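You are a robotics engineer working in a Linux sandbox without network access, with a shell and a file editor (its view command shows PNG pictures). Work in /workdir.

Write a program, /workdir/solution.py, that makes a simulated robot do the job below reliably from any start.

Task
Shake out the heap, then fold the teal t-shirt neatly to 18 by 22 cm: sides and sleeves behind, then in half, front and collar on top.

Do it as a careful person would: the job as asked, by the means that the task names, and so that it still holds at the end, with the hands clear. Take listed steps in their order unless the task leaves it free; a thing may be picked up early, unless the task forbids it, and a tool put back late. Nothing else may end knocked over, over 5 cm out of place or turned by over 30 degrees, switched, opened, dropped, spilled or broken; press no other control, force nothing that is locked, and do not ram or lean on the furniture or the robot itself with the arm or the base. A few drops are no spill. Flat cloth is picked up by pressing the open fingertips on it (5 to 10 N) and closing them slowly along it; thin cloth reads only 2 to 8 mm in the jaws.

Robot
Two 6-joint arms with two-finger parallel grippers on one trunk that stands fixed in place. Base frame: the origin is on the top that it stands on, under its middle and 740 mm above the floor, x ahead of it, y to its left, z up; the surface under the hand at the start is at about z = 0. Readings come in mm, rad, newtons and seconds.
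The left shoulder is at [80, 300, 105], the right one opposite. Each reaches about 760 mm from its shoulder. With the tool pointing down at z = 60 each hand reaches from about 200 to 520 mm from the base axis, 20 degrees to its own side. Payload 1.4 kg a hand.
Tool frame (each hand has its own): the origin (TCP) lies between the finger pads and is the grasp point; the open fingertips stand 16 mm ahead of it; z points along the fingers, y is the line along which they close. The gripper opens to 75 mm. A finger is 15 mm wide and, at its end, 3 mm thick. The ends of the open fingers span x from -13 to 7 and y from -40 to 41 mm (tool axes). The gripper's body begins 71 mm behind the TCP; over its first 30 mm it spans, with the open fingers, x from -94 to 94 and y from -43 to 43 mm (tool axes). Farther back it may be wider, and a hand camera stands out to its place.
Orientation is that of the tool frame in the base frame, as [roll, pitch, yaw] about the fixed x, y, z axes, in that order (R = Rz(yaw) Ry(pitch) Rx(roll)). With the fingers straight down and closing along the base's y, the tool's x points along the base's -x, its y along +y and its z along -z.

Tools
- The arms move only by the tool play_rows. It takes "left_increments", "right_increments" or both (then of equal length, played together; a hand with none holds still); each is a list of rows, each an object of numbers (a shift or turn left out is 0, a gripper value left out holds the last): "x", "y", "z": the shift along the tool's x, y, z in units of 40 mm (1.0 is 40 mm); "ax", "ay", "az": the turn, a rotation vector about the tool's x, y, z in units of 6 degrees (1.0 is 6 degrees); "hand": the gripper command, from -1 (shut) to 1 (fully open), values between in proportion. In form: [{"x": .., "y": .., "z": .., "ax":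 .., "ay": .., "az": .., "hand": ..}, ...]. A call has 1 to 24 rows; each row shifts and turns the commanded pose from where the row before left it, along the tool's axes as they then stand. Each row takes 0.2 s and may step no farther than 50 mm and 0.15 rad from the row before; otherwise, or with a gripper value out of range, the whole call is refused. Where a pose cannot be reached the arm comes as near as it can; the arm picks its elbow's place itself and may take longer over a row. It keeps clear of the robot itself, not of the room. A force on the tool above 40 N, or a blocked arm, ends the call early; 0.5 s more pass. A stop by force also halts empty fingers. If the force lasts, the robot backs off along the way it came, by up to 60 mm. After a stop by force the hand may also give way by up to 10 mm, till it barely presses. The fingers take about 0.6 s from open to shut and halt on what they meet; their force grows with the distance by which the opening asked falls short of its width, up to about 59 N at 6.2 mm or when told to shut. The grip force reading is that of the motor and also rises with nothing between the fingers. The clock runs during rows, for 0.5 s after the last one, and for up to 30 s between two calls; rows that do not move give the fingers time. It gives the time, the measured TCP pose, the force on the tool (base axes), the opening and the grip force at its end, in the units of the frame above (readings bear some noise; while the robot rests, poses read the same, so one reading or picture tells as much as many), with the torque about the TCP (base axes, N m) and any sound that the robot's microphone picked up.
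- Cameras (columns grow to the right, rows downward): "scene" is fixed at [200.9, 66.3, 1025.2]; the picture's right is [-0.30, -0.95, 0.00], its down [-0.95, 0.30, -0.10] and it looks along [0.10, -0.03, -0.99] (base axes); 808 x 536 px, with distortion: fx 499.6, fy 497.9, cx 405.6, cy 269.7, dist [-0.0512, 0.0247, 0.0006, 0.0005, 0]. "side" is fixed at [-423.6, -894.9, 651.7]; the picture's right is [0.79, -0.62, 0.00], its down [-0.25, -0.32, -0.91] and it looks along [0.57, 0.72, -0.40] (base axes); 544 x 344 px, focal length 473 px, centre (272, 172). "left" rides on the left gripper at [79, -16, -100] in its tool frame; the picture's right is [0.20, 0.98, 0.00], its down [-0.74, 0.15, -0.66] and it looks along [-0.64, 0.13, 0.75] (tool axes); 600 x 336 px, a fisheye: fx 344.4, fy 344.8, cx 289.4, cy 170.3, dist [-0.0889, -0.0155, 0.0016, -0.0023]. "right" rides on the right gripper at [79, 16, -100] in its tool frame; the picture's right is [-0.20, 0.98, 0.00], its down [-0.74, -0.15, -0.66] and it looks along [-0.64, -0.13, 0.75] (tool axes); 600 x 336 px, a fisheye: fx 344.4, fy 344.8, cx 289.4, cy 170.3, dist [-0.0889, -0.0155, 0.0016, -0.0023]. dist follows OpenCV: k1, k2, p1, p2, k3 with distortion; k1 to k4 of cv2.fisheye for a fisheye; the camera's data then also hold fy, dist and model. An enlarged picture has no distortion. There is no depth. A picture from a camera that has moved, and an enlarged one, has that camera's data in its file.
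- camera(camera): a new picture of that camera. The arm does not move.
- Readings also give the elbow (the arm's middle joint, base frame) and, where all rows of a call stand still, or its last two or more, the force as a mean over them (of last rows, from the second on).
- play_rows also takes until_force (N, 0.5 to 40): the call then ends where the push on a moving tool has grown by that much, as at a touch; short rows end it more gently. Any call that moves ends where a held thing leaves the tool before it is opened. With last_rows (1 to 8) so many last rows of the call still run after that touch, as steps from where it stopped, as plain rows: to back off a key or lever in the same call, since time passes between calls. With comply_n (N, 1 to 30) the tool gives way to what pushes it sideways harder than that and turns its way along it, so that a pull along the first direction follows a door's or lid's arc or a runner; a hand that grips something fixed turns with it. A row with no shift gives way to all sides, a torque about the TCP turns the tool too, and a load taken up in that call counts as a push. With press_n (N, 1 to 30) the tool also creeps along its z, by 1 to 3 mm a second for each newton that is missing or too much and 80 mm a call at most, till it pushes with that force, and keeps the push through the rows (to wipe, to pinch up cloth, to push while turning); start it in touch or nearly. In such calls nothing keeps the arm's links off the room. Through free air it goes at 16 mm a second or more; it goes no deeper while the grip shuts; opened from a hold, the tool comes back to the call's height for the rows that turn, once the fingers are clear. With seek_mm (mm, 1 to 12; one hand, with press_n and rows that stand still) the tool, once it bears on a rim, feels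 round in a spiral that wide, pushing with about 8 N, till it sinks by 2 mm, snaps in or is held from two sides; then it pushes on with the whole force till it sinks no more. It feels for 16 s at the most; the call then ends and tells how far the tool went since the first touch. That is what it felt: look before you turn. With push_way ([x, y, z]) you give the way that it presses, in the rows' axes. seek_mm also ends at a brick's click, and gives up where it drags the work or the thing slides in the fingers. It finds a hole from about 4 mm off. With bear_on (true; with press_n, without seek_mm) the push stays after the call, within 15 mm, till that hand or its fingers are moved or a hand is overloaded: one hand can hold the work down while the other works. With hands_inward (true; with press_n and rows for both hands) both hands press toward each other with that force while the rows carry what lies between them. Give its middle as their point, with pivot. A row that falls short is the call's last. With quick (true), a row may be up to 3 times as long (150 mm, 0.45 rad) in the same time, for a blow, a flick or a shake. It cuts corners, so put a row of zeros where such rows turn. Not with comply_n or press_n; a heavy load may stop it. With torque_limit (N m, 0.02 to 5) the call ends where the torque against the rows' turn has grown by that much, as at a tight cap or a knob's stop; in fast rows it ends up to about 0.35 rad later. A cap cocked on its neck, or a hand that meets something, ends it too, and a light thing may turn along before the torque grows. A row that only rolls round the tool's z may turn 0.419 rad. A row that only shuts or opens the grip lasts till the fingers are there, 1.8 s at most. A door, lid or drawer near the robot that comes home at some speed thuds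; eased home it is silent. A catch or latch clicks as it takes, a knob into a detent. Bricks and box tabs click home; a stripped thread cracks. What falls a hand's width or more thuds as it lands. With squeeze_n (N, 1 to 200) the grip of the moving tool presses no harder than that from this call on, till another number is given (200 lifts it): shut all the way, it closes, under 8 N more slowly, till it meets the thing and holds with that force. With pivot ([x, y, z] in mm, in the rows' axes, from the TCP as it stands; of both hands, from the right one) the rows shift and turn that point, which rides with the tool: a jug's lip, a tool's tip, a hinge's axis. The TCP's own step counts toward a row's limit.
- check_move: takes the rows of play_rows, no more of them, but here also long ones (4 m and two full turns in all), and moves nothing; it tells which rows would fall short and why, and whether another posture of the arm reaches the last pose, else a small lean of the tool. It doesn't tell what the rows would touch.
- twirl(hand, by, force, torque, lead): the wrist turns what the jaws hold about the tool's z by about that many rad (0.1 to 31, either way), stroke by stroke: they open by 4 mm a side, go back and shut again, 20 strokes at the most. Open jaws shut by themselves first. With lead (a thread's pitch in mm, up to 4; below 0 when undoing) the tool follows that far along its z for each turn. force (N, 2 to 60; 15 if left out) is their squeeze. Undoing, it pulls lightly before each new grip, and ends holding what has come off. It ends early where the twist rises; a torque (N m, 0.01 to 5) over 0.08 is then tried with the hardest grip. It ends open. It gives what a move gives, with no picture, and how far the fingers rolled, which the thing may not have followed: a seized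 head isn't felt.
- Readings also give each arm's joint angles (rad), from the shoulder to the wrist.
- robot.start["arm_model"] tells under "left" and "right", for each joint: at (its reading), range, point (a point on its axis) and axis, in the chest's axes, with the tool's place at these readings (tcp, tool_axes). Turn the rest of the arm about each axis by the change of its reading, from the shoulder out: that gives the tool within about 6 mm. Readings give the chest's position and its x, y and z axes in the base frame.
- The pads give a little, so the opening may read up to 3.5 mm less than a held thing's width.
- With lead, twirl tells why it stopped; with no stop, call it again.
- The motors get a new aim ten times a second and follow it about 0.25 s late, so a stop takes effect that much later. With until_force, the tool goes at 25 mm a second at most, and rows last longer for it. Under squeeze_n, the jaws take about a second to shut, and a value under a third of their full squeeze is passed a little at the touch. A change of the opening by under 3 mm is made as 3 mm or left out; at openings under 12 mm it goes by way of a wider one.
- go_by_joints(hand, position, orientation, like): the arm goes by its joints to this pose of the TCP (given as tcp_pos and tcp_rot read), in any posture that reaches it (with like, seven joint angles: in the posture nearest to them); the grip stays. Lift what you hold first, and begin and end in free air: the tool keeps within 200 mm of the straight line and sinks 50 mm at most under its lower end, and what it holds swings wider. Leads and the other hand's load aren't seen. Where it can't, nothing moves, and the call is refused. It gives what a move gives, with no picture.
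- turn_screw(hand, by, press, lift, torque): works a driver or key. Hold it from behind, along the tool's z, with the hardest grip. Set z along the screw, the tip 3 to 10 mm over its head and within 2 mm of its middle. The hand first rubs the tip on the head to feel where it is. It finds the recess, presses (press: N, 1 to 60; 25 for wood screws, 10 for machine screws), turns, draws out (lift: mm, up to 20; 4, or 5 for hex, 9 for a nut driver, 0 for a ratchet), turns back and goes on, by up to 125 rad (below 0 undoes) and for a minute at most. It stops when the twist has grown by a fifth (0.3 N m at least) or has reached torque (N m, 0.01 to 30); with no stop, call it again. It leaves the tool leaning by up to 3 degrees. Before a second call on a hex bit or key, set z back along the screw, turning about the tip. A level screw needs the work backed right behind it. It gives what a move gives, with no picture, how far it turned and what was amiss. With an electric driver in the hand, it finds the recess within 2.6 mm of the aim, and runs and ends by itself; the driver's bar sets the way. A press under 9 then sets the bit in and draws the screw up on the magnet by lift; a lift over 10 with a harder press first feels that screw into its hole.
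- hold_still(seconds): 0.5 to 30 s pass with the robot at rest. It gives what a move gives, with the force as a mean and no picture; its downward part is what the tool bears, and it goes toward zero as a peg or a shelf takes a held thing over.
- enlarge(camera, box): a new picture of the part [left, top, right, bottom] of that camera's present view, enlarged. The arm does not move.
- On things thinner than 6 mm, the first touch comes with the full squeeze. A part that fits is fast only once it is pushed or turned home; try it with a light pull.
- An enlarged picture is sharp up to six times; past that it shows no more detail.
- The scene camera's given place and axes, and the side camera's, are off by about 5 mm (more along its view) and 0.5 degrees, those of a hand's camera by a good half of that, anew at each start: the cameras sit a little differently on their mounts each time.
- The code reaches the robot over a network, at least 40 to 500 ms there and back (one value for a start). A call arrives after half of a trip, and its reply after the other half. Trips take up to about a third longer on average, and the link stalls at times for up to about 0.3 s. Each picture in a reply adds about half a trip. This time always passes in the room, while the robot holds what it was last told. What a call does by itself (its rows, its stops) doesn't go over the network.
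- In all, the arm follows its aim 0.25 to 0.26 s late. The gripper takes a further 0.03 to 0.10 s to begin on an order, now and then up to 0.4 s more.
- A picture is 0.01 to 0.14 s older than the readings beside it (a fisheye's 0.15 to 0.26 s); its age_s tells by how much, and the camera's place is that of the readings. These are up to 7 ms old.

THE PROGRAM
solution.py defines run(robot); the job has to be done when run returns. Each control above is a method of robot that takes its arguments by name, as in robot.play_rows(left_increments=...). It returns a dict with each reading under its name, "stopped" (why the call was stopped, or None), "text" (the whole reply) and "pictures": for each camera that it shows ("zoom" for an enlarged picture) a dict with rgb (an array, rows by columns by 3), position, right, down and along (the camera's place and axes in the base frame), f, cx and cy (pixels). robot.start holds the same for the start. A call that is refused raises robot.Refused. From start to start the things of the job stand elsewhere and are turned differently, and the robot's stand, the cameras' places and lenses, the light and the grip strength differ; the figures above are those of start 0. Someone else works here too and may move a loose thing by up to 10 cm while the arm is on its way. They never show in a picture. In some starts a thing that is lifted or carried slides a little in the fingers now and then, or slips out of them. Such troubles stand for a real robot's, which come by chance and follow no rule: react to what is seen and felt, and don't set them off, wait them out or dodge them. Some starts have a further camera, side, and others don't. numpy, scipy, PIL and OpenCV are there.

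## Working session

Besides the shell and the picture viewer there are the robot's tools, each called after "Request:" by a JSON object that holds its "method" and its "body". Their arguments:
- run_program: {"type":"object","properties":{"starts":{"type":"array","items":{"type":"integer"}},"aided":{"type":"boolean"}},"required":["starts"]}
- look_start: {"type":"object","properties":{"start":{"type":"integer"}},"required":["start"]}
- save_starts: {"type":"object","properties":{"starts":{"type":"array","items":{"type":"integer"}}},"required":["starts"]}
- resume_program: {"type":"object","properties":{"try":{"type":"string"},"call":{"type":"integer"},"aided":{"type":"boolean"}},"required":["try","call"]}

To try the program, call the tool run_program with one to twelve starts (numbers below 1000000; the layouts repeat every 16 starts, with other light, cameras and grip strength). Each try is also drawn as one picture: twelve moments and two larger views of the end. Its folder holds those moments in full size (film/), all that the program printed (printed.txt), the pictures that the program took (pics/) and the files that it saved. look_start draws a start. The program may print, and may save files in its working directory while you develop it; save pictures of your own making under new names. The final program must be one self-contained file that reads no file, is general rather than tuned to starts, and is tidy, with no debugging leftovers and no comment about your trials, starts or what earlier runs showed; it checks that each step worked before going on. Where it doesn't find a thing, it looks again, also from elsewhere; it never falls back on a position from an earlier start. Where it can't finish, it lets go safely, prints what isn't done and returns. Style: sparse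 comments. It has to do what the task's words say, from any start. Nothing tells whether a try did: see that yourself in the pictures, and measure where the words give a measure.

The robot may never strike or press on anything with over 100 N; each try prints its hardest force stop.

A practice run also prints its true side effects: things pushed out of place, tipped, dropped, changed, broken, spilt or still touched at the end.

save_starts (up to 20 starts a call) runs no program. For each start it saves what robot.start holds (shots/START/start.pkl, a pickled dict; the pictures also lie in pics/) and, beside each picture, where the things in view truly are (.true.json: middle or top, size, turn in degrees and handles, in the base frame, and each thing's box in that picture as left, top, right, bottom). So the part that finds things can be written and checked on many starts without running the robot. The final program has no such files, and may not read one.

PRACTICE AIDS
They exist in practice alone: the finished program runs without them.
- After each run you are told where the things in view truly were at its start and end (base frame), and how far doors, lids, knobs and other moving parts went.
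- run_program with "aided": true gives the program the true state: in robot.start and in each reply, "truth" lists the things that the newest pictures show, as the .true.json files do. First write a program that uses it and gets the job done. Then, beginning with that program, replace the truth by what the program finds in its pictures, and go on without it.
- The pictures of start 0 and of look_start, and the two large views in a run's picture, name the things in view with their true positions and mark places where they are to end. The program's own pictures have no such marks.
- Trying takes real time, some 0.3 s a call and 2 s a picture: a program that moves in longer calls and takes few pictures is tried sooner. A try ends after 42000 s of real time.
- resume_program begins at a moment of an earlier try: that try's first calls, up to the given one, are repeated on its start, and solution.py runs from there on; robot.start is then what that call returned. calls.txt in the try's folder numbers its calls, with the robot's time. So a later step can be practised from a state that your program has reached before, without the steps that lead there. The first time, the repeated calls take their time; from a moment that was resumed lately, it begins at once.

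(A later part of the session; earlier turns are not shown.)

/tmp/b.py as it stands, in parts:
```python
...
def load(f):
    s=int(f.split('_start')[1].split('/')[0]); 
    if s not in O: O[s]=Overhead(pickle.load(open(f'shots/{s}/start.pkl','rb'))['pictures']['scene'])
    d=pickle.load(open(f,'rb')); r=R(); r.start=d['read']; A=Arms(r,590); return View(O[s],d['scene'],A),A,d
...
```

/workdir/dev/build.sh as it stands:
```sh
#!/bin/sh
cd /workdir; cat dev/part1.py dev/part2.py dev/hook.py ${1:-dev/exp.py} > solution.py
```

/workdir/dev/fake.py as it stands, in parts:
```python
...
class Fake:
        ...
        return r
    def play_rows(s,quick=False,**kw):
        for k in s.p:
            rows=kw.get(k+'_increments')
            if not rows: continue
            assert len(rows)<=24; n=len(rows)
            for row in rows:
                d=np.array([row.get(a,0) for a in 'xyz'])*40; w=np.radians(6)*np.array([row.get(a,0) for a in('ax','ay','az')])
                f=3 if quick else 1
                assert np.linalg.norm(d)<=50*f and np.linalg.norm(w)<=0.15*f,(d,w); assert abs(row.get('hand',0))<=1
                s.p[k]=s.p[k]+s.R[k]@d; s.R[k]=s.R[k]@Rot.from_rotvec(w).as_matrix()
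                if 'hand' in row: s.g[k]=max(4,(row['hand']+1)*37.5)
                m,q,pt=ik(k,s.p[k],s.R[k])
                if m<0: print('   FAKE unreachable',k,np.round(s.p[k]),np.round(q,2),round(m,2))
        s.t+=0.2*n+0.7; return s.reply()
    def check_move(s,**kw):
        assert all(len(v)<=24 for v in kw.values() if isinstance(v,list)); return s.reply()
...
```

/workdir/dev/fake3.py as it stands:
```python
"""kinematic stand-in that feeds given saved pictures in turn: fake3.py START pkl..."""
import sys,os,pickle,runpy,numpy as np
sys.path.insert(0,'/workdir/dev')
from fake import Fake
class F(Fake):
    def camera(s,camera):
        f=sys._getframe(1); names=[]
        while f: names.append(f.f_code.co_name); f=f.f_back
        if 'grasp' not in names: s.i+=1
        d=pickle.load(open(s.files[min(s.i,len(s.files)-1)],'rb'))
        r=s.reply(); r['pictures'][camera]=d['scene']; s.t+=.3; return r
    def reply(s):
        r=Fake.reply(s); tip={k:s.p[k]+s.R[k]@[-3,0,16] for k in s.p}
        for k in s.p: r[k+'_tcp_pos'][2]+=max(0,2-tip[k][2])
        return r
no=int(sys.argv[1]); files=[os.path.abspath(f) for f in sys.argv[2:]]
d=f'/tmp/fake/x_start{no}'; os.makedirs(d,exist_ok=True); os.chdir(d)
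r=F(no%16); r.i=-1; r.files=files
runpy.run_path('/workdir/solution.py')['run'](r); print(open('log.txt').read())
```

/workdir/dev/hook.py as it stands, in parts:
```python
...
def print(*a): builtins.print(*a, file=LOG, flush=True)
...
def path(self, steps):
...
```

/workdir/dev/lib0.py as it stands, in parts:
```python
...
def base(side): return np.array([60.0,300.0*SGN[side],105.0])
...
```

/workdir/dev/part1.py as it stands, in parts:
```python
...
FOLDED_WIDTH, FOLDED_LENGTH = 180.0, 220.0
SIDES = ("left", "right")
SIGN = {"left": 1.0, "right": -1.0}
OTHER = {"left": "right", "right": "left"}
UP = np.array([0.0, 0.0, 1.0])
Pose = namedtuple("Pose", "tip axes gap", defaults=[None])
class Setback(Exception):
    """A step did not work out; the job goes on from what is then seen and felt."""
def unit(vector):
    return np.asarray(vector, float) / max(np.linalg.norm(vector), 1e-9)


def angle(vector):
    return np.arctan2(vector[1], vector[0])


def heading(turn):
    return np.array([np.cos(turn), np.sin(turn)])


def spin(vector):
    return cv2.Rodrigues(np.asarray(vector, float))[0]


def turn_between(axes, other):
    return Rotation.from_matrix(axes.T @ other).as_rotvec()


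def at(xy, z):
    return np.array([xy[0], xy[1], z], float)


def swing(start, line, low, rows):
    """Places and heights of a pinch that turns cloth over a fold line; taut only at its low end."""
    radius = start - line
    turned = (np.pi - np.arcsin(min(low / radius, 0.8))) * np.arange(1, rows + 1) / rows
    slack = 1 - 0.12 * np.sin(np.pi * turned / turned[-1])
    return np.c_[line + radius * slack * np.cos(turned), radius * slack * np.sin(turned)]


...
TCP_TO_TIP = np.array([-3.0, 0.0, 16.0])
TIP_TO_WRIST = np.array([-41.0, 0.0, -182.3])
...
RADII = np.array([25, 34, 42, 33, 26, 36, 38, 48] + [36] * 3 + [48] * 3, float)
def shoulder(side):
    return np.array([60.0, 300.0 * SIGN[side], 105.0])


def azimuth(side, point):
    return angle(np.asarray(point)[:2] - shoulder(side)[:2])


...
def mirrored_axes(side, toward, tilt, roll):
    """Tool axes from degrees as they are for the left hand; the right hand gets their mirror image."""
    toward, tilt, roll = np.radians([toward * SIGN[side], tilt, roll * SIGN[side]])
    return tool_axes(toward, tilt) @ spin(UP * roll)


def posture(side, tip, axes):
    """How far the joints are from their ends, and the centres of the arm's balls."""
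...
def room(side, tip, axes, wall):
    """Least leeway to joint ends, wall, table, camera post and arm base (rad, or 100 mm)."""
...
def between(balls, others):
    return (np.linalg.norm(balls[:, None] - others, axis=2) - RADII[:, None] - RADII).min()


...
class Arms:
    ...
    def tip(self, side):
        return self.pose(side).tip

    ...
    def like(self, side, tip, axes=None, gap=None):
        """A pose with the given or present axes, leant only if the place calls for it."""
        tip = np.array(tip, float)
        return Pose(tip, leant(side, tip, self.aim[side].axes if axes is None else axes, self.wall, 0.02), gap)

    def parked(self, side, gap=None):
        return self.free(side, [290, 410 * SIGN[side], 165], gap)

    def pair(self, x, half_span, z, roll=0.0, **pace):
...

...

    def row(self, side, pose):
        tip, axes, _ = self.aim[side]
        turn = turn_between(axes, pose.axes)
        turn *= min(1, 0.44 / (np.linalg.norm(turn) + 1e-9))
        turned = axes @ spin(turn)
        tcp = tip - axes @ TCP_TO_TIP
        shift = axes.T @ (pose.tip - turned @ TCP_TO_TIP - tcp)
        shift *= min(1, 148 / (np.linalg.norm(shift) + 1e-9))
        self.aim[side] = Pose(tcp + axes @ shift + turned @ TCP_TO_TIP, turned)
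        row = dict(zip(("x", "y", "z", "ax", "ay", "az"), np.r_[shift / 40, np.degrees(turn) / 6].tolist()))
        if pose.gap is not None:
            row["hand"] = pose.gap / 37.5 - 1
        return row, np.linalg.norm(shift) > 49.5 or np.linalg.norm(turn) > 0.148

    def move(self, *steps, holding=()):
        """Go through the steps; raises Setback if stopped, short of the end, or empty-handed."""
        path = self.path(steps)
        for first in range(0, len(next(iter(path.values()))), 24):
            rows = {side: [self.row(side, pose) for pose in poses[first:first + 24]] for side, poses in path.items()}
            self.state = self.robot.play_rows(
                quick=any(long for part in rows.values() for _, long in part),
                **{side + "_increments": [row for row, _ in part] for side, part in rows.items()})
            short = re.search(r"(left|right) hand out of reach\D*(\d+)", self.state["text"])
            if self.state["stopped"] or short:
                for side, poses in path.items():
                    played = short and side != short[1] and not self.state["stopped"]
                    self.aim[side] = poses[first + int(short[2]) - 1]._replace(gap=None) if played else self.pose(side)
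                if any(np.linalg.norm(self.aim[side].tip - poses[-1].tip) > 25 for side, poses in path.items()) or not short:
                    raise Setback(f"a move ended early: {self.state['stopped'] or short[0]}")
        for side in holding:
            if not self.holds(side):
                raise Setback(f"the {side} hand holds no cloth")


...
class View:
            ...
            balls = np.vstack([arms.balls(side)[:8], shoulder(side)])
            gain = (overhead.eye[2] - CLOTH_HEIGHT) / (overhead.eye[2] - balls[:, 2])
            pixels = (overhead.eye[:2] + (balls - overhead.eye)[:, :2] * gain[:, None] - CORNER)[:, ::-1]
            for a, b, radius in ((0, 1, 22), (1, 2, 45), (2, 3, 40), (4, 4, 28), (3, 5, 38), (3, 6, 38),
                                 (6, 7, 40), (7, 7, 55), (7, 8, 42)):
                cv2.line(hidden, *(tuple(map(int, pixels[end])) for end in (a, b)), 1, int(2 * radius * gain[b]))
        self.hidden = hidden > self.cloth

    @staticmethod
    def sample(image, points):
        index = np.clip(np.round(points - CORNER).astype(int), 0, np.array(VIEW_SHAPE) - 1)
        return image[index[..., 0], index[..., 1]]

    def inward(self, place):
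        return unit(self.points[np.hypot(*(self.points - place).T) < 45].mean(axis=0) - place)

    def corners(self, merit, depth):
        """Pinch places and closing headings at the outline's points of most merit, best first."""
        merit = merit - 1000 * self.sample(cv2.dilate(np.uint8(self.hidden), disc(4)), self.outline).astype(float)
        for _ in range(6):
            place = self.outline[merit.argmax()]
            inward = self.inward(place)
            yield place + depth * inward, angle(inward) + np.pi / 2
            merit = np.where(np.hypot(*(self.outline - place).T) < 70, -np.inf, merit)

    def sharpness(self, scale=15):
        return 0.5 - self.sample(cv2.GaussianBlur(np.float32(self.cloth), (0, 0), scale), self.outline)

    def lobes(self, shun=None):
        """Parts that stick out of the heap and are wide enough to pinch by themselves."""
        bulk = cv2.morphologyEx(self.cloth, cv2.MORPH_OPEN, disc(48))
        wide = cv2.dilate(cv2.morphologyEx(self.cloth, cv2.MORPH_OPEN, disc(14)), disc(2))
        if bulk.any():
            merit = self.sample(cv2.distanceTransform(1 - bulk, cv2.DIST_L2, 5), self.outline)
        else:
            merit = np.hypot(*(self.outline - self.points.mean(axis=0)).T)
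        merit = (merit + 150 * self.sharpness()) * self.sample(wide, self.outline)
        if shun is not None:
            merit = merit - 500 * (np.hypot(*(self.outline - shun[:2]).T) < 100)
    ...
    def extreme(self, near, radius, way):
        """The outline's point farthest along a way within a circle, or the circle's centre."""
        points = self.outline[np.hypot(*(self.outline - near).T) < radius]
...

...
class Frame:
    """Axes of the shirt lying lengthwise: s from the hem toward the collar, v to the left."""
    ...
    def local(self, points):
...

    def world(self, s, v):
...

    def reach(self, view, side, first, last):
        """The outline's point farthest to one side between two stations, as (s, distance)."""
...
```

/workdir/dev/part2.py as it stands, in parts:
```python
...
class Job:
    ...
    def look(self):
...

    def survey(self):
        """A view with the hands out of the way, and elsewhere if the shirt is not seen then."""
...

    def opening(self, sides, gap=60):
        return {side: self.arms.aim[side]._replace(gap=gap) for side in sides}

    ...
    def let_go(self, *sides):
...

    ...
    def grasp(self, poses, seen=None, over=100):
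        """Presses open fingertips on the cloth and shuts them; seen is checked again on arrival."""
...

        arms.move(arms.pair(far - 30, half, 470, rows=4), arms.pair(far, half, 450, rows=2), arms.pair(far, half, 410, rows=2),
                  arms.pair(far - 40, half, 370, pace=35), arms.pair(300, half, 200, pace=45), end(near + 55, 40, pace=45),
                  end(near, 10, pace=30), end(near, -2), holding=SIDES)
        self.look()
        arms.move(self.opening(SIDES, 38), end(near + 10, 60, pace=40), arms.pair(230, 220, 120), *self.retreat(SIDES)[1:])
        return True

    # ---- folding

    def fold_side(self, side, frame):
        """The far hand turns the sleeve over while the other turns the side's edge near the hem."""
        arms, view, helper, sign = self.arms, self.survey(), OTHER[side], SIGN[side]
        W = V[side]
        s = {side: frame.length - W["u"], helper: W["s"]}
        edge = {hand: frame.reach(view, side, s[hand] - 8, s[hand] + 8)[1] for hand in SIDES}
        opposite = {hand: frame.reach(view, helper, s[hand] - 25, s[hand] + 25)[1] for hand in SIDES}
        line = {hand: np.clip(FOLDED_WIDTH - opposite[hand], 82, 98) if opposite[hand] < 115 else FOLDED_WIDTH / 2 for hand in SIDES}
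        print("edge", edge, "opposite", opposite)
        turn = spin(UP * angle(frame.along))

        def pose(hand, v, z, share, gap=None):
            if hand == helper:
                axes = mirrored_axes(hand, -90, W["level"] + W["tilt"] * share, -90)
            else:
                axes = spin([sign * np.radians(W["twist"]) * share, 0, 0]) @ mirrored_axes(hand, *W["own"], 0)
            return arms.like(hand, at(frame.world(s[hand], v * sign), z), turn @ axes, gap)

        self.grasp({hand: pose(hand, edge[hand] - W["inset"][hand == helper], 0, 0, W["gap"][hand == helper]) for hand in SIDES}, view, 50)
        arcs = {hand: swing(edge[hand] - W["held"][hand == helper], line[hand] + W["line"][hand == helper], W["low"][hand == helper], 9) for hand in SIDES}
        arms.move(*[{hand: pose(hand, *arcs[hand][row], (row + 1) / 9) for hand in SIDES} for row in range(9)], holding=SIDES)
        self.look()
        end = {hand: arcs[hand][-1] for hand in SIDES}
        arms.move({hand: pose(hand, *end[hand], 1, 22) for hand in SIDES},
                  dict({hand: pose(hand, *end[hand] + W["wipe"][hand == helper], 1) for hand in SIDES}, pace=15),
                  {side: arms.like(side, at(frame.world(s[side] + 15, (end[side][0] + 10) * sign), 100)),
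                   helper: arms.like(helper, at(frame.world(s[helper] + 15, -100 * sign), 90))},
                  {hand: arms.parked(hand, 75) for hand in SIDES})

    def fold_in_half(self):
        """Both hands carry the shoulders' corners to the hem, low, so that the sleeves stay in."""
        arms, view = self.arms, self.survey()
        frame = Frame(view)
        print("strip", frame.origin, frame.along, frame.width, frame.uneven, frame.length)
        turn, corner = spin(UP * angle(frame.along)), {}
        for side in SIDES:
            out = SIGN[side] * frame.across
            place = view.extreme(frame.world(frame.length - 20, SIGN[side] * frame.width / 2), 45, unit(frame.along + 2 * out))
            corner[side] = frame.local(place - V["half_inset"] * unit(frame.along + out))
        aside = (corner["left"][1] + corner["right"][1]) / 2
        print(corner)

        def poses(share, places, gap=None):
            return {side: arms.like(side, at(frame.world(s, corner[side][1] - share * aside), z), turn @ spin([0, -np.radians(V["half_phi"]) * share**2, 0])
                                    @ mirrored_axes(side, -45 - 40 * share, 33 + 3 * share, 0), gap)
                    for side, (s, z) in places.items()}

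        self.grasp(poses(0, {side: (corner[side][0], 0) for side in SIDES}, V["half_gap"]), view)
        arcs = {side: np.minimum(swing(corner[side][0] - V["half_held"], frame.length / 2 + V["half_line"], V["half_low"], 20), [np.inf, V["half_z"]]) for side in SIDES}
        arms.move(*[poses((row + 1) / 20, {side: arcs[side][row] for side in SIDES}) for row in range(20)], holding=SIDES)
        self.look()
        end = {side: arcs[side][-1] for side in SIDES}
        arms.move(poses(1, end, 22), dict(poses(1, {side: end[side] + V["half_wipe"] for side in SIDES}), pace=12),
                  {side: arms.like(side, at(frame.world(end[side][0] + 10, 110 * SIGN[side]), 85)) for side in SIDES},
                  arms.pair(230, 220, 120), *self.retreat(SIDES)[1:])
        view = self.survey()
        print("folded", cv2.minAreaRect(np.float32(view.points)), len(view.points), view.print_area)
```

View /tmp/m.png

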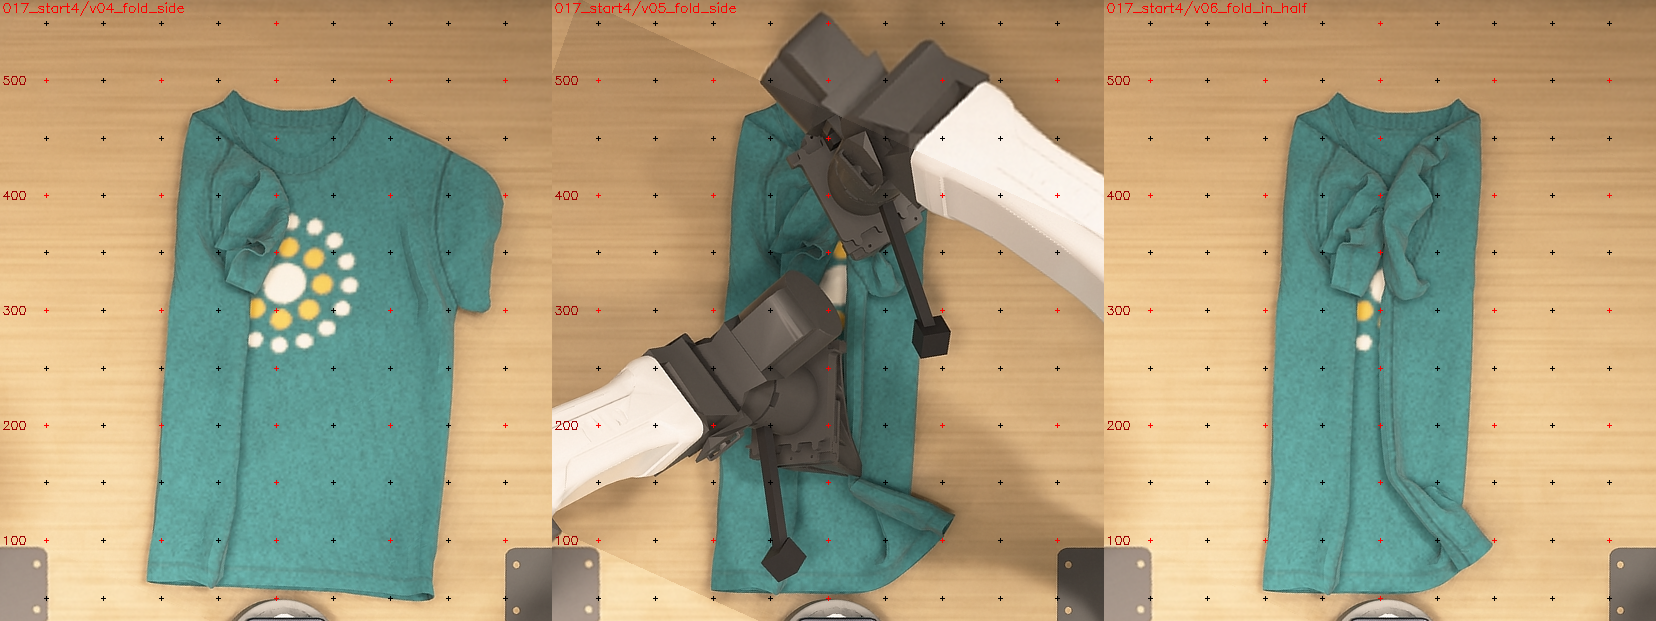

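```bash
cd /workdir; ls dev; ls runs | head -30; ls runs/006*; grep -n "check_move" -B25 -A12 runs/006*/solution.py | tail -70; head -c 1500 runs/006*/log.txt
```

```text
__pycache__
all0.png
all1.png
build.sh
clr.py
exp.py
exp2.py
fake.py
fake2.py
fake3.py
geo.py
hook.py
lib0.py
lib1.py
lib2.py
m.png
m2.png
mont.py
o.png
part1.py
part1_v1.py
part2.py
part2_v1.py
show.sh
synth.py
top.py
002_start1
003_start0
004_start0
004_start14
004_start2
004_start6
005_start0
005_start10
005_start11
005_start14
005_start15
005_start2
005_start3
005_start4
005_start5
005_start6
005_start7
005_start8
006_start0
007_start0
007_start14
007_start2
007_start4
007_start6
007_start9
008_start0
008_start3
008_start4
008_start5
009_start0
calls.txt
film
film.png
map.txt
odd.txt
pics
printed.txt
solution.py
1-import sys,re; sys.path.insert(0,'/workdir/dev')
2-from lib1 import *
3-def rows(p,R,path):
4-    out=[]
5-    for p2,R2 in path:
6-        d=R.T@(p2-p)/40; w=Rot.from_matrix(R.T@R2).as_rotvec()/np.radians(6)
7-        out.append(dict(zip(('x','y','z','ax','ay','az'),map(float,np.r_[d,w])))); p,R=p2,R2
8-    return out
9-def run(robot):
10-    b=Dev(robot); f=open('map.txt','w'); k='right'
11-    b.go({k:b.air(k,[300,-300,140]),'left':b.air('left',[290,400,170])})
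12-    for tilt in (0,20):
13-      for y in (-400,-300,-240,-180,-120,-60,0,60,120,180):
14-        line=[]
15-        for az in (-90,-45,0,45,90,135,180):
16-            R=orient(np.radians(az),np.radians(tilt)); R0=orient(np.radians(az)/2,np.radians(tilt))
17-            xs=np.arange(280,19,-12.5)
18-            path=[(np.array([290,min(y,-100),100.]),R0),(np.array([290,y,20.]),R)]+[(np.array([x,y,20.]),R) for x in xs]
19:            t=robot.check_move(right_increments=rows(*b.cmd[k],path))['text']
20-            m=re.search(r'row (\d+)',t)
21-            if m and 'fall short' in t:
22-                i=int(m.group(1))-3; why=t.split(':')[2].strip() if t.count(':')>1 else t
23-                line.append('%4d%s'%(xs[i] if i>=0 else 999,'B' if 'body' in t else 'J' if 'joint' in why else '?'))
24-                if 'body' not in t and 'joint' not in why: print(t,file=open('odd.txt','a'))
25-            else: line.append('  ok ')
26-        print(tilt,'%5d'%y,*line,file=f,flush=True)head: cannot open 'runs/006*/log.txt' for reading: No such file or directory
```

```bash
cd /workdir; cp dev/exp.py dev/exp_fold.py; cat > dev/exp.py <<'E'
V = {}
def experiment(job):
    arms = job.arms; rng = np.random.default_rng(1); out = []
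    def rows(side, poses):
        res = []; tip, axes, _ = arms.aim[side]
        for p in poses:
            d = axes.T @ (p.tip - p.axes @ TCP_TO_TIP - tip + axes @ TCP_TO_TIP) / 40
            res.append(dict(zip(("x", "y", "z", "ax", "ay", "az"), np.r_[d, np.degrees(turn_between(axes, p.axes)) / 6].tolist()))); tip, axes = p.tip, p.axes
        return res
    def ask(kind, target):
        args = {}
        for side, p in target.items():
            first = Pose(np.array([260, p.tip[1] if len(target) == 1 else 150 * SIGN[side], 120.]), p.axes) if kind != 'cross' else Pose(p.tip + [60 * SIGN[side], 60 * SIGN[side], 20], p.axes)
            args[side + '_increments'] = rows(side, [first, p])
        try: t = job.robot.r.check_move(**args)['text']
        except Exception as e: t = 'REFUSED ' + str(e)
        out.append((kind, {k: (p.tip, p.axes) for k, p in target.items()}, t))
    U = rng.uniform; t0 = time.time()
    def gen(kind):
        if kind == 'base':
            return {'left': Pose(np.array([U(40, 170), U(50, 200), U(0, 110)]), spin([0, -np.radians(U(-10, 20)), 0]) @ mirrored_axes('left', U(-110, -10), U(0, 45), U(-25, 25)))}
        if kind == 'post':
            return {'left': Pose(np.array([U(50, 140), U(-120, 70), U(0, 60)]), spin([0, np.radians(U(-10, 25)), 0]) @ mirrored_axes('left', U(-100, -40), U(0, 50), rng.choice([-90, -60, -30, 0])))}
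        if kind == 'pair':
            x, y, z, tow, tilt = U(70, 470), U(45, 95), U(0, 90), U(-90, -30), U(15, 40)
            return {s: Pose(np.array([x + U(-8, 8), y * SIGN[s], z]), mirrored_axes(s, tow, tilt, 0)) for s in SIDES}
        if kind == 'cross':
            t = U(0, 1)
            return {'left': Pose(np.array([U(320, 390), 190 - 200 * t + U(-15, 15), U(0, 90)]), mirrored_axes('left', U(-45, -15), U(5, 18), 0)),
                    'right': Pose(np.array([U(100, 170), 150 - 130 * t + U(-15, 15), U(0, 50)]), spin([0, np.radians(U(0, 25)), 0]) @ mirrored_axes('right', -90, U(-3, 45) * t, -90))}
    for i in range(2400):
        kind = ('base', 'post', 'pair', 'cross')[i % 4]
        for _ in range(200):
            target = gen(kind); P = {s: posture(s, *p[:2]) for s, p in target.items()}
            if min(p[0] for p in P.values()) < 0.06: continue
            m = between(P['left'][1], P['right'][1]) / 100 if len(P) == 2 else room('left', *target['left'][:2], 999)
            if len(P) == 2 and min(room(s, *p[:2], 999) for s, p in target.items()) < 0.25: continue
            if -0.25 < m < 0.4: break
        ask(kind, target)
        if time.time() - t0 > 420: break
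    pickle.dump(out, open('probe.pkl', 'wb')); print(len(out), time.time() - t0)
    for o in out[:24]: print(o[0], o[2])
E
sh dev/build.sh
```

```text
(no output)
```

Request:
{"method": "resume_program", "body": {"try": "013_start4", "call": 39, "aided": true}}

```text
start 4: the program ran to its end; ended at 175 s after 964 calls; force stops 0; side effects: none; picture: runs/018_start4/film.png
truly, at the start (base frame, mm): teal t-shirt middle [280.0, -130.0, 32.0], its own corners (two of the hem, then the upper outer ends) [[256.0, -158.0, 2.0], [264.0, -99.0, 1.0], [247.0, -41.0, 1.0], [327.0, -174.0, 1.0]], the middle of its top edge [294.0, -106.0, 61.0], 19% lying open; black diamond middle [260.0, -567.0, 17.0], turned -106.0 degrees; beige diamond middle [185.0, -567.0, 8.0], turned -68.0 degrees; gold diamond middle [260.0, -652.0, 13.0], turned -64.0 degrees; beige diamond middle [110.0, -567.0, 8.0], turned -94.0 degrees; black diamond middle [185.0, -652.0, 17.0], turned -111.0 degrees
truly, at the end (base frame, mm): teal t-shirt middle [285.0, -3.0, 5.0], its own corners (two of the hem, then the upper outer ends) [[72.0, 166.0, 9.0], [51.0, -140.0, 6.0], [393.0, -146.0, 1.0], [366.0, 154.0, 1.0]], the middle of its top edge [479.0, -16.0, 2.0], 90% lying open; black diamond middle [260.0, -567.0, 17.0], turned -106.0 degrees; beige diamond middle [185.0, -567.0, 8.0], turned -68.0 degrees; beige diamond middle [110.0, -567.0, 8.0], turned -94.0 degrees; gold diamond middle [260.0, -652.0, 13.0], turned -64.0 degrees; black diamond middle [185.0, -652.0, 17.0], turned -111.0 degrees; beige diamond middle [110.0, -652.0, 8.0], turned -70.0 degrees
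```

```bash
cd /workdir; cut -c1-330 runs/018*/log.txt
```

```text
began 22:51:27 /workdir/runs/018_start4 {}
964 420.06039118766785
base left hand would fall short: row 2 (row 2: the arm would meet the robot's body; short by 93.0 mm and 0.0 rad; another posture of the arm reaches the last pose)
post every row is in reach
pair every row is in reach
cross every row is in reach
base every row is in reach
post left hand would fall short: row 1, 2 (row 1: joint 4 at its end (1 is at the shoulder); short by 43.0 mm and 0.209 rad; no clear posture reaches the last pose from here; it does with the tool turned by [-0.087, 0.506, -0.087] rad about the base axes)
pair left hand would fall short: row 2 (row 2: the arm would meet the other arm; short by 9.0 mm and 0.0 rad; another posture of the arm reaches the last pose)
cross every row is in reach
base every row is in reach
post every row is in reach
pair left hand would fall short: row 2 (row 2: the arm would meet the other arm; short by 9.0 mm and 0.0 rad; another posture of the arm reaches the last pose)
cross every row is in reach
base left hand would fall short: row 2 (row 2: the arm would meet the robot's body; short by 7.0 mm and 0.0 rad; no clear posture reaches the last pose from here)
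post every row is in reach
pair every row is in reach
cross every row is in reach
base every row is in reach
post left hand would fall short: row 2 (row 2: the arm would meet the robot's body; short by 26.0 mm and 0.0 rad; no clear posture reaches the last pose from here; it does with the tool turned by [-0.122, 0.122, -0.192] rad about the base axes)
pair every row is in reach
cross left hand would fall short: row 2 (row 2: the arm would meet the other arm; short by 4.0 mm and 0.0 rad; another posture of the arm reaches the last pose)
base every row is in reach
post left hand would fall short: row 1, 2 (row 1: joint 4 at its end (1 is at the shoulder); short by 142.0 mm and 0.506 rad; another posture of the arm reaches the last pose)
pair every row is in reach
cross left hand would fall short: row 2 (row 2: the arm would meet the other arm; short by 36.0 mm and 0.0 rad; another posture of the arm reaches the last pose)
right hand would fall short: row 2 (row 2: the arm would meet the other arm; short by 32.0 mm and 0.0 rad; another posture of the arm reaches the last pose)
```

```bash
cd /workdir; cat > dev/fit.py <<'E'
exec(open('/workdir/dev/part1.py').read())
import pickle,collections
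D=pickle.load(open('/workdir/runs/018_start4/probe.pkl','rb'))
data=[]
for kind,T,t in D:
    if 'row 1' in t: continue
    if 'joint' in t.split('(')[-1].split(';')[0]: continue
    bad='would meet' in t
    short=max([float(x) for x in re.findall(r'short by ([\d.]+)',t)] or [0])
    data.append((kind,T,bad,short,'body' in t))
print(collections.Counter((k,b,body) for k,_,b,_,body in data))
if __name__=='__main__':
  for kind in ('base','post'):
    rows=[]
    for k,T,bad,short,body in data:
        if k!=kind: continue
        tip,axes=T['left']; b=posture('left',tip,axes)[1]
        post=(np.hypot(*b[:8,:2].T)-RADII[:8]); base=np.hypot(*(b[:8]-shoulder('left'))[:,:2].T)-RADII[:8]
        post[b[:8,2]>170]=999; base[b[:8,2]>170]=999
        rows.append((round(min(post.min()-50,base.min()-65)),'post' if post.min()-50<base.min()-65 else 'base',int(post.argmin() if post.min()-50<base.min()-65 else base.argmin()),bad,short))
    for what in ('post','base'):
      for ball in range(8):
        r=[x for x in rows if x[1]==what and x[2]==ball]
        if r: print(kind,what,ball,'bad',sorted(x[0] for x in r if x[3])[-8:],'ok',sorted(x[0] for x in r if not x[3])[:8],len(r))
  for kind in ('pair','cross'):
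    rows=[]
    for k,T,bad,short,body in data:
        if k!=kind: continue
        a,b=(posture(s,*T[s])[1] for s in SIDES)
        d=np.linalg.norm(a[:,None]-b,axis=2)-RADII[:,None]-RADII
        rows.append((round(d.min()),tuple(map(int,np.unravel_index(d.argmin(),d.shape))),bad))
    for pr in sorted(set(r[1] for r in rows)):
        r=[x for x in rows if x[1]==pr]; print(kind,pr,'bad',sorted(x[0] for x in r if x[2])[-8:],'ok',sorted(x[0] for x in r if not x[2])[:8],len(r))
E
python3 dev/fit.py
```

```text
Counter({('pair', False, False): 213, ('base', False, False): 175, ('post', False, False): 165, ('cross', False, False): 142, ('cross', True, False): 73, ('base', True, True): 66, ('post', True, True): 34, ('pair', True, False): 28})
base post 0 bad [] ok [16, 38, 41, 63, 70] 5
base post 1 bad [-21, -16, 9] ok [4, 6, 8, 14, 15, 21, 22, 27] 24
base post 2 bad [-18, -18, -6, -4, -3, 7, 11, 20] ok [-19, -19, -12, -5, -3, -1, 0, 1] 38
base post 4 bad [] ok [1, 12, 17, 20, 22, 22, 28, 37] 12
base base 0 bad [13, 14] ok [31, 34, 36, 39, 39, 39, 46, 46] 19
base base 1 bad [] ok [27, 27, 27, 38, 40] 5
base base 2 bad [-6, -4, 26, 65] ok [] 4
base base 3 bad [-5, 12, 26, 36, 45, 46, 47, 63] ok [] 10
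base base 4 bad [14, 15, 17, 20, 20, 26, 28, 31] ok [-24, -22, -20, -19, -18, -18, -14, -14] 124
post post 0 bad [-7, -5, -5, 2, 5, 12, 13, 16] ok [-22, -16, -14, -4, -3, 1, 2, 2] 55
post post 1 bad [-17, -14, -11, 11, 17] ok [2, 9, 12] 8
post post 2 bad [-21, -7, -6, -3, 1] ok [-10, -4, 2, 9, 19, 28, 38] 12
post post 3 bad [-17, -9] ok [-20, 26] 4
post post 4 bad [-25, -24, -19, -18, 2, 10] ok [-24, -23, -23, -22, -22, -21, -21, -21] 115
post base 4 bad [19] ok [12, 14, 18, 19] 5
pair (2, 2) bad [-23, -18, -9, -8] ok [-22, -21, -19, -12, -12, -11, -11, -11] 106
pair (5, 5) bad [-13, -12, -12, -11, -11, -7, -7, -5] ok [-15, -13, -12, -11, -11, -10, -10, -9] 135
cross (1, 5) bad [-17, -8] ok [] 2
cross (2, 5) bad [-2, -1, 0, 26] ok [] 4
cross (3, 5) bad [-21, -20, -17, -15, -6, 4, 10] ok [-22, -15, -11, -8, -5, -5, -4, -3] 29
cross (4, 2) bad [-19, -18, -11, -8, -8, -1] ok [-20, -18, -16, -10, -10, -8, -7, -4] 40
cross (4, 3) bad [-19] ok [] 1
cross (4, 5) bad [0, 0, 0, 1, 1, 1, 2, 4] ok [-24, -19, -17, -16, -14, -12, -11, -11] 110
cross (6, 5) bad [-16] ok [40] 2
cross (6, 6) bad [-24] ok [] 1
cross (9, 5) bad [] ok [19, 33, 39] 3
cross (9, 6) bad [] ok [-1, 29, 29, 31, 31, 33] 6
cross (10, 5) bad [-4] ok [12, 21, 22, 24, 28, 29, 31, 32] 9
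cross (10, 6) bad [] ok [8, 9, 15, 28] 4
cross (11, 5) bad [] ok [27] 1
cross (12, 5) bad [] ok [22, 24, 34] 3
```

```bash
cd /workdir; cat > dev/fit2.py <<'E'
import sys; sys.path.insert(0,'/workdir/dev')
from fit import *
def seg(p,a,b):
    t=np.clip((p-a)@(b-a)/((b-a)@(b-a)),0,1); return np.linalg.norm(p-a-np.outer(t,b-a),axis=1)
X=[];Y=[];I=[]
for k,T,bad,short,body in data:
    if k not in('base','post'): continue
    tip,axes=T['left']; b=posture('left',tip,axes)[1]; root=shoulder('left')
    out=at(heading(azimuth('left',tip+axes@TIP_TO_WRIST)),0)
    p=b[:7]
    X.append(np.r_[seg(p,root+20*out,b[7]),seg(p,root*[1,1,0],root),seg(p,np.zeros(3),np.array([0,0,30.])),seg(p,np.array([0,0,60.]),np.array([0,0,100.])),seg(p,np.array([0,0,100.]),np.array([-200,0,500.]))]); Y.append(bad); I.append((k,tip.round(),short))
X=np.array(X);Y=np.array(Y); names=[f'{w}{i}' for w in('upper','base','foot','clamp','pole') for i in range(7)]
left=Y.copy()
for _ in range(9):
    best=None
    for j in range(X.shape[1]):
        for allow in (0,1,2):
            thr=np.sort(X[~Y,j])[allow]; n=(left&(X[:,j]<thr)).sum()-1.5*allow
            if best is None or n>best[0]: best=(n,j,thr,allow)
    if best[0]<=0: break
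    print(names[best[1]],'<',round(best[2]),'explains',best[0],'allow',best[3]); left&=~(X[:,best[1]]<best[2])
print('left',left.sum())
for i in np.nonzero(left)[0]: print(I[i],X[i].reshape(5,7).min(axis=1).round(),X[i].reshape(5,7).argmin(axis=1))
print(np.sort(X[~Y],axis=0)[0].reshape(5,7).round())
E
python3 dev/fit2.py
```

```text
Counter({('pair', False, False): 213, ('base', False, False): 175, ('post', False, False): 165, ('cross', False, False): 142, ('cross', True, False): 73, ('base', True, True): 66, ('post', True, True): 34, ('pair', True, False): 28})
clamp1 < 85 explains 17.0 allow 2
upper3 < 128 explains 16.0 allow 0
base4 < 78 explains 11.0 allow 2
pole3 < 100 explains 3.5 allow 1
upper0 < 96 explains 2.0 allow 0
foot5 < 172 explains 1.5 allow 1
upper2 < 136 explains 1.0 allow 0
foot4 < 64 explains 1.0 allow 0
pole4 < 47 explains 1.0 allow 0
left 37
('base', array([100., 183.,  35.]), 7.0) [107. 121. 210. 207. 203.] [4 4 0 4 4]
('base', array([ 99., 140.,  11.]), 15.0) [140. 158. 170. 140. 123.] [3 3 0 5 5]
('base', array([96., 73., 11.]), 11.0) [129. 150. 108.  87.  87.] [4 4 1 2 2]
('post', array([51., 67., 19.]), 10.0) [150. 166.  87.  92.  98.] [4 4 0 0 1]
('post', array([86., 42.,  9.]), 4.0) [170. 189.  95. 101. 106.] [4 4 0 1 1]
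('base', array([119.,  81.,  35.]), 20.0) [ 78.  89. 148. 149. 156.] [4 4 0 0 1]
('post', array([ 58., -12.,  47.]), 4.0) [171. 202.  65.  60.  58.] [6 6 0 0 4]
('base', array([ 72., 141.,  19.]), 12.0) [148. 159. 157. 140. 119.] [1 0 0 5 5]
('base', array([ 88., 108.,  38.]), 27.0) [ 63.  81. 145. 137. 137.] [4 4 0 1 1]
('base', array([ 88., 134.,   1.]), 13.0) [129. 142. 161. 168. 177.] [4 4 0 0 5]
('base', array([154.,  71.,   8.]), 50.0) [122. 117. 158. 143. 135.] [4 4 1 2 5]
('base', array([84., 98., 55.]), 23.0) [ 68.  85. 138. 129. 129.] [4 4 0 1 1]
('post', array([ 80., -43.,  29.]), 9.0) [208. 233.  89.  87.  87.] [4 4 0 4 4]
('post', array([62.,  3., 21.]), 12.0) [198. 215.  64.  70.  93.] [4 4 0 0 0]
('post', array([ 77., -51.,  14.]), 4.0) [214. 232.  89.  78.  81.] [4 4 0 4 4]
('base', array([107.,  74.,  86.]), 9.0) [ 72.  90. 146. 127. 127.] [4 4 0 1 1]
('post', array([89., 22.,  2.]), 8.0) [176. 199.  91. 101. 110.] [4 4 0 1 1]
('base', array([127.,  95.,  21.]), 19.0) [ 76.  91. 145. 117. 116.] [4 4 1 2 5]
('post', array([79., 36., 23.]), 5.0) [176. 196.  87.  91. 101.] [4 4 0 0 1]
('base', array([162.,  92.,   2.]), 10.0) [ 99. 106. 186. 190. 195.] [4 4 0 1 1]
('base', array([58., 59., 24.]), 9.0) [127. 144.  86.  90.  95.] [4 4 0 0 1]
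('base', array([65., 60., 49.]), 8.0) [195. 213.  92.  86.  84.] [4 4 0 0 5]
('post', array([84., 58.,  2.]), 36.0) [128. 110. 110. 122. 139.] [4 4 0 0 1]
('base', array([ 54., 175.,  52.]), 11.0) [113. 125. 186. 178. 159.] [0 0 0 1 5]
('post', array([76., 44., 25.]), 5.0) [164. 181.  89.  92. 101.] [4 4 0 0 1]
('base', array([ 51., 167.,  33.]), 27.0) [103. 114. 175. 157. 129.] [4 4 1 5 5]
('post', array([60., 55.,  8.]), 13.0) [138. 157.  84.  85.  93.] [4 4 0 1 1]
('post', array([67., 21., 11.]), 8.0) [158. 186.  70.  80.  99.] [6 6 0 0 1]
('base', array([ 80., 137.,  12.]), 20.0) [139. 157. 158. 142. 118.] [3 3 0 5 5]
('base', array([138., 112.,   4.]), 47.0) [ 73.  80. 168. 150. 150.] [4 4 1 2 2]
('post', array([56., 49., 27.]), 6.0) [130. 146.  80.  83. 102.] [4 4 0 0 0]
('base', array([162., 109.,  34.]), 34.0) [ 73.  84. 198. 198. 199.] [4 4 0 0 1]
('base', array([ 98., 100.,   6.]), 69.0) [ 69.  81. 126. 103.  91.] [4 4 1 2 5]
('base', array([68., 69., 20.]), 60.0) [123. 123.  99. 100. 103.] [4 4 0 1 1]
('post', array([50., 50., 22.]), 12.0) [110. 125.  77.  82.  99.] [4 4 0 0 1]
('base', array([82., 97., 61.]), 24.0) [ 65.  84. 136. 121. 121.] [4 4 0 1 1]
('base', array([130., 187.,  35.]), 11.0) [ 69.  84. 201. 175. 175.] [4 4 2 2 2]
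[[ 96. 105. 136. 128.  53. 192.  99.]
 [106. 125. 150. 143.  71. 210. 119.]
 [ 56.  90. 111. 133.  64. 160. 206.]
 [ 55.  75.  74.  79.  54.  98. 137.]
 [ 68.  75.  74.  73.  47.  73.  82.]]
```

```bash
cd /workdir; python3 - <<'E'
p=open('dev/part1.py').read()
a=p.index('    def row(self, side, pose):'); b=p.index('    def move(self')
p=p[:a]+'''    @staticmethod
    def row(start, end, longest=148.0, widest=0.44):
        """A row from one pose toward another, the pose it ends in, and whether it needs haste."""
        turn = turn_between(start.axes, end.axes)
        turn *= min(1, widest / (np.linalg.norm(turn) + 1e-9))
        axes, tcp = start.axes @ spin(turn), start.tip - start.axes @ TCP_TO_TIP
        shift = start.axes.T @ (end.tip - axes @ TCP_TO_TIP - tcp)
        shift *= min(1, longest / (np.linalg.norm(shift) + 1e-9))
        row = dict(zip(("x", "y", "z", "ax", "ay", "az"), np.r_[shift / 40, np.degrees(turn) / 6].tolist()))
        if end.gap is not None:
            row["hand"] = end.gap / 37.5 - 1
        quick = np.linalg.norm(shift) > 49.5 or np.linalg.norm(turn) > 0.148
        return row, Pose(tcp + start.axes @ shift + axes @ TCP_TO_TIP, axes), bool(quick)

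    def reaches(self, *steps):
        """Asks the robot whether it can go through the steps."""
        rows = {}
        for side, poses in self.path(steps).items():
            poses = [self.aim[side]] + poses[::-(len(poses) // 24 + 1)][::-1]
            rows[side + "_increments"] = [self.row(*leg, 999, 9)[0] for leg in zip(poses, poses[1:])]
        return "fall short" not in self.robot.check_move(**rows)["text"]

'''+p[b:]
p=p.replace('''            rows = {side: [self.row(side, pose) for pose in poses[first:first + 24]] for side, poses in path.items()}
            self.state = self.robot.play_rows(
                quick=any(long for part in rows.values() for _, long in part),
                **{side + "_increments": [row for row, _ in part] for side, part in rows.items()})
''','''            rows, quick = {side + "_increments": [] for side in path}, False
            for side, poses in path.items():
                for pose in poses[first:first + 24]:
                    row, self.aim[side], long = self.row(self.aim[side], pose)
                    rows[side + "_increments"].append(row)
                    quick |= long
            self.state = self.robot.play_rows(quick=quick, **rows)
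''')
open('dev/part1.py','w').write(p)

p=open('dev/part2.py').read()
a=p.index('    # ---- folding')
p=p[:a]+'''    # ---- folding

    def fold(self, plans, seen):
        """Carries out the first plan of grip, carry and leave that the arms can reach."""
        arms = self.arms
        for grip, carry, leave in plans:
            over = {side: arms.like(side, tip + 60 * UP, axes, gap) for side, (tip, axes, gap) in grip.items()}
            if arms.reaches(over, grip, self.opening(grip, 0, grip), *carry, *leave[:-1]):
                break
            print("plan refused", self.robot.last["text"][:300])
        else:
            raise Setback("the fold is out of reach")
        self.grasp(grip, seen, 60)
        arms.move(*carry, holding=SIDES)
        self.look()
        arms.move(*leave)

    def fold_side(self, side, frame):
        """One hand turns the sleeve over while the other comes across and turns the edge near the hem."""
        arms, view, helper, sign = self.arms, self.survey(), OTHER[side], SIGN[side]
        W, turn = V[side], spin(UP * angle(frame.along))

        def plan(near, lean, toward):
            s = {side: frame.length - W["u"], helper: near}
            edge, arc = {}, {}
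            for hand in SIDES:
                edge[hand] = frame.reach(view, side, s[hand] - 8, s[hand] + 8)[1]
                opposite = frame.reach(view, helper, s[hand] - 25, s[hand] + 25)[1]
                line = np.clip(FOLDED_WIDTH - opposite, 82, 98) if opposite < 115 else FOLDED_WIDTH / 2
                print("edge", hand, edge[hand], opposite)
                arc[hand] = swing(edge[hand] - 12, line + W["line"][hand == helper], W["low"][hand == helper], 9)

            def step(places, share, gap=None, **pace):
                axes = {side: spin([sign * 0.14 * share, 0, 0]) @ mirrored_axes(side, toward, 12, 0),
                        helper: spin([0, np.radians(lean), 0]) @ mirrored_axes(helper, -90, W["tilt"] * share, -90)}
                return dict({hand: arms.like(hand, at(frame.world(s[hand], v * sign), z), turn @ axes[hand], gap)
                             for hand, (v, z) in places.items()}, **pace)

            end = {hand: arc[hand][-1] for hand in SIDES}
            return (step({hand: (edge[hand] - W["inset"][hand == helper], 0) for hand in SIDES}, 0, 36),
                    [step({hand: arc[hand][row] for hand in SIDES}, (row + 1) / 9) for row in range(9)],
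                    [step(end, 1, 22), step({hand: end[hand] + W["wipe"][hand == helper] for hand in SIDES}, 1, pace=15),
                     step({side: (end[side][0] + 10, 100), helper: (-100, 90)}, 1),
                     {hand: arms.parked(hand, 75) for hand in SIDES}])

        self.fold((plan(*choice) for choice in ((45, 17, -33), (45, 22, -40), (60, 14, -38), (75, 8, -35), (92, 0, -33))), view)

    def fold_in_half(self):
        """Both hands carry the shoulders' corners to the hem, low, so that the sleeves stay in."""
        arms, view = self.arms, self.survey()
        frame = Frame(view)
        print("strip", frame.origin, frame.along, frame.width, frame.uneven, frame.length)
        turn, corner = spin(UP * angle(frame.along)), {}
        for side in SIDES:
            out = SIGN[side] * frame.across
            place = view.extreme(frame.world(frame.length - 20, SIGN[side] * frame.width / 2), 45, unit(frame.along + 2 * out))
            corner[side] = frame.local(place - V["half_inset"] * unit(frame.along + out))
        aside = (corner["left"][1] + corner["right"][1]) / 2
        print(corner)

        def plan(toward, tilt, short):
            def step(places, share, gap=None, **pace):
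                angles = -45 + (toward + 45) * share, 33 + (tilt - 33) * share
                return dict({side: arms.like(side, at(frame.world(s, corner[side][1] - share * aside), z),
                                             turn @ mirrored_axes(side, *angles, 0), gap)
                             for side, (s, z) in places.items()}, **pace)

            arc = {side: np.minimum(swing(corner[side][0], frame.length / 2 + V["half_line"] + short / 2, V["half_low"], 20), [np.inf, V["half_z"]]) for side in SIDES}
            end = {side: arc[side][-1] for side in SIDES}
            return (step({side: (corner[side][0], 0) for side in SIDES}, 0, V["half_gap"]),
                    [step({side: arc[side][row] for side in SIDES}, (row + 1) / 20) for row in range(20)],
                    [step(end, 1, 22), step({side: end[side] + V["half_wipe"] for side in SIDES}, 1, pace=12),
                     {side: arms.like(side, at(frame.world(end[side][0] + 15, 110 * SIGN[side]), 90), turn @ mirrored_axes(side, toward, 20, 0)) for side in SIDES},
                     arms.pair(230, 220, 120), {side: arms.parked(side, 75) for side in SIDES}])

        self.fold((plan(*posture, short) for short in (0, 12, 25) for posture in ((-50, 32), (-55, 25), (-38, 32), (-65, 25))), view)
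        view = self.survey()
        print("folded", cv2.minAreaRect(np.float32(view.points)), len(view.points), view.print_area)
'''
p=p.replace('''    def opening(self, sides, gap=60):
        return {side: self.arms.aim[side]._replace(gap=gap) for side in sides}''','''    def opening(self, sides, gap=60, poses=None):
        return {side: (poses or self.arms.aim)[side]._replace(gap=gap) for side in sides}''')
open('dev/part2.py','w').write(p)
s=open('dev/fake.py').read()
if 'check_move' not in s:
    s=s.replace("    def play_rows(","    def check_move(s,**k):\n        assert all(len(v)<=24 for v in k.values()); return {'text':'every row is in reach'}\n    def play_rows(",1); open('dev/fake.py','w').write(s)
E
cat > dev/exp.py <<'E'
V = dict(relax=10, hem_taut=6, far=522, near=84, half_inset=12, half_gap=40, half_line=2, half_low=28, half_z=80, half_wipe=(-14, -3),
         left=dict(u=125, inset=(9, 7), tilt=45, line=(6, -1), low=(25, 20), wipe=((-35, 0), (-25, -3))),
         right=dict(u=125, inset=(9, 7), tilt=45, line=(14, 5), low=(25, 20), wipe=((-35, 0), (-25, -3))))
def experiment(job):
    LIMIT[0] = job.arms.state['clock'] + 100
    frame = Frame(job.survey())
    print('frame', frame.origin, frame.along, frame.width, frame.uneven, frame.length)
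    for side in SIDES:
        try: job.fold_side(side, frame)
        except Setback as e:
            print('setback', e); job.let_go(*SIDES); V[side]['inset'] = (12, 14); job.fold_side(side, frame)
    job.fold_in_half()
E
sh dev/build.sh; F=runs/017_start4/v02*.pkl; G=runs/017_start4/v04*.pkl; S=runs/017_start4/v06*.pkl; python3 dev/fake3.py 4 $F $F $F $G $G $S | grep -vE 'open 0'
```

```text
began 23:00:08 /tmp/fake/x_start4 {'relax': 10, 'hem_taut': 6, 'far': 522, 'near': 84, 'half_inset': 12, 'half_gap': 40, 'half_line': 2, 'half_low': 28, 'half_z': 80, 'half_wipe': (-14, -3), 'left': {'u': 125, 'inset': (9, 7), 'tilt': 45, 'line': (6, -1), 'low': (25, 20), 'wipe': ((-35, 0), (-25, -3))}, 'right': {'u': 125, 'inset': (9, 7), 'tilt': 45, 'line': (14, 5), 'low': (25, 20), 'wipe': ((-35, 0), (-25, -3))}}
#1 [1.5|0] survey l [290 410 165] e[0 0 0] F[0 0 0] o75.0 f0 t0 | r [ 290 -410  165] e[0 0 0] F[0 0 0] o75.0 f0 t-0
frame [63.92  9.71] [ 1.   -0.07] 309.83802119612807 10.838021196128068 421.6710640168184
edge left 198.62364878026656 182.17035121671412
edge right 147.03700569685924 152.9760426829663
    ? arms apart (6, 'row', 17, 'balls', 4, 5)
    pinch left [372.34 179.57] closing 53 fingers [ 0.17 -0.12 -0.98]
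    pinch right [117.96 146.51] closing 86 fingers [-0.29  0.02 -0.96]
#6 [4.9|0] grasp l [372 180  60] e[0 0 0] F[0 0 0] o36.0 f0 t0 | r [118 147  60] e[0 0 0] F[0 0 0] o36.0 f0 t0
#8 [6.5|0] grasp l [372 180   2] e[0 0 9] F[0 0 0] o36.0 f0 t0 | r [118 147   2] e[0 0 9] F[0 0 0] o36.0 f0 t0
#9 [7.4|0] grasp l [372 180   2] e[0 0 9] F[0 0 0] o4 f0 t0 | r [118 147   2] e[0 0 9] F[0 0 0] o4 f0 t0
    ? arms apart (6, 'row', 6, 'balls', 4, 5)
#10 [9.9|0] fold l [361  -1  25] e[0 0 0] F[0 0 0] o4 f0 t7 | r [112  54  20] e[0 0 0] F[0 0 0] o4 f0 t9
#13 [14.4|0] fold l [290 410 165] e[0 0 0] F[0 0 0] o75.0 f0 t-0 | r [ 290 -410  165] e[0 0 0] F[0 0 0] o75.0 f0 t0
edge left 145.711004067308 100.91183182516595
edge right 177.42316178904352 95.41384577170065
    ? arms apart (4, 'row', 18, 'balls', 5, 4)
    pinch left [  99.77 -131.64] closing 86 fingers [-0.29  0.02 -0.96]
    pinch right [ 348.97 -177.72] closing 119 fingers [ 0.18  0.1  -0.98]
#17 [17.5|0] grasp l [ 100 -132   60] e[0 0 0] F[0 0 0] o36.0 f0 t-0 | r [ 349 -178   60] e[0 0 0] F[0 0 0] o36.0 f0 t-0
#19 [19.1|0] grasp l [ 100 -132    2] e[0 0 9] F[0 0 0] o36.0 f0 t-0 | r [ 349 -178    2] e[0 0 9] F[0 0 0] o36.0 f0 t-0
#20 [20.0|0] grasp l [ 100 -132    2] e[0 0 9] F[0 0 0] o4 f0 t-0 | r [ 349 -178    2] e[0 0 9] F[0 0 0] o4 f0 t-0
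    ? arms apart (4, 'row', 7, 'balls', 5, 4)
#21 [23.1|0] fold l [106 -38  20] e[0 0 0] F[0 0 0] o4 f0 t-47 | r [358 -46  25] e[0 0 0] F[0 0 0] o4 f0 t-7
#24 [27.2|0] fold l [290 410 165] e[0 0 0] F[0 0 0] o75.0 f0 t-0 | r [ 290 -410  165] e[0 0 0] F[0 0 0] o75.0 f0 t0
strip [57.78 17.14] [ 1.   -0.08] 167.50881756076177 12.141182439238236 424.3790968751219
{'left': array([394.39,  76.86]), 'right': array([408.69, -60.1 ])}
    pinch left [456.89  63.63] closing 41 fingers [ 0.35 -0.41 -0.84]
    pinch right [460.69 -74.02] closing 131 fingers [ 0.41  0.35 -0.84]
#28 [29.7|1] grasp l [457  64  60] e[0 0 0] F[0 0 0] o40.0 f0 t0 | r [461 -74  60] e[0 0 0] F[0 0 0] o40.0 f0 t-0
#30 [31.3|1] grasp l [457  64   2] e[0 0 9] F[0 0 0] o40.0 f0 t0 | r [461 -74   2] e[0 0 9] F[0 0 0] o40.0 f0 t0
#31 [32.2|1] grasp l [457  64   2] e[0 0 9] F[0 0 0] o4 f0 t0 | r [461 -74   2] e[0 0 9] F[0 0 0] o4 f0 t0
#32 [36.9|1] fold l [99 83 28] e[0 0 0] F[0 0 0] o4 f0 t-0 | r [ 74 -53  28] e[0 0 0] F[0 0 0] o4 f0 t3
#35 [40.8|1] fold l [290 410 165] e[0 0 0] F[0 0 0] o75.0 f0 t0 | r [ 290 -410  165] e[0 0 0] F[0 0 0] o75.0 f0 t0
folded ((269.0146484375, -5.920265197753906), (192.6797637939453, 431.4676818847656), 87.26185607910156) 70148 1048
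```

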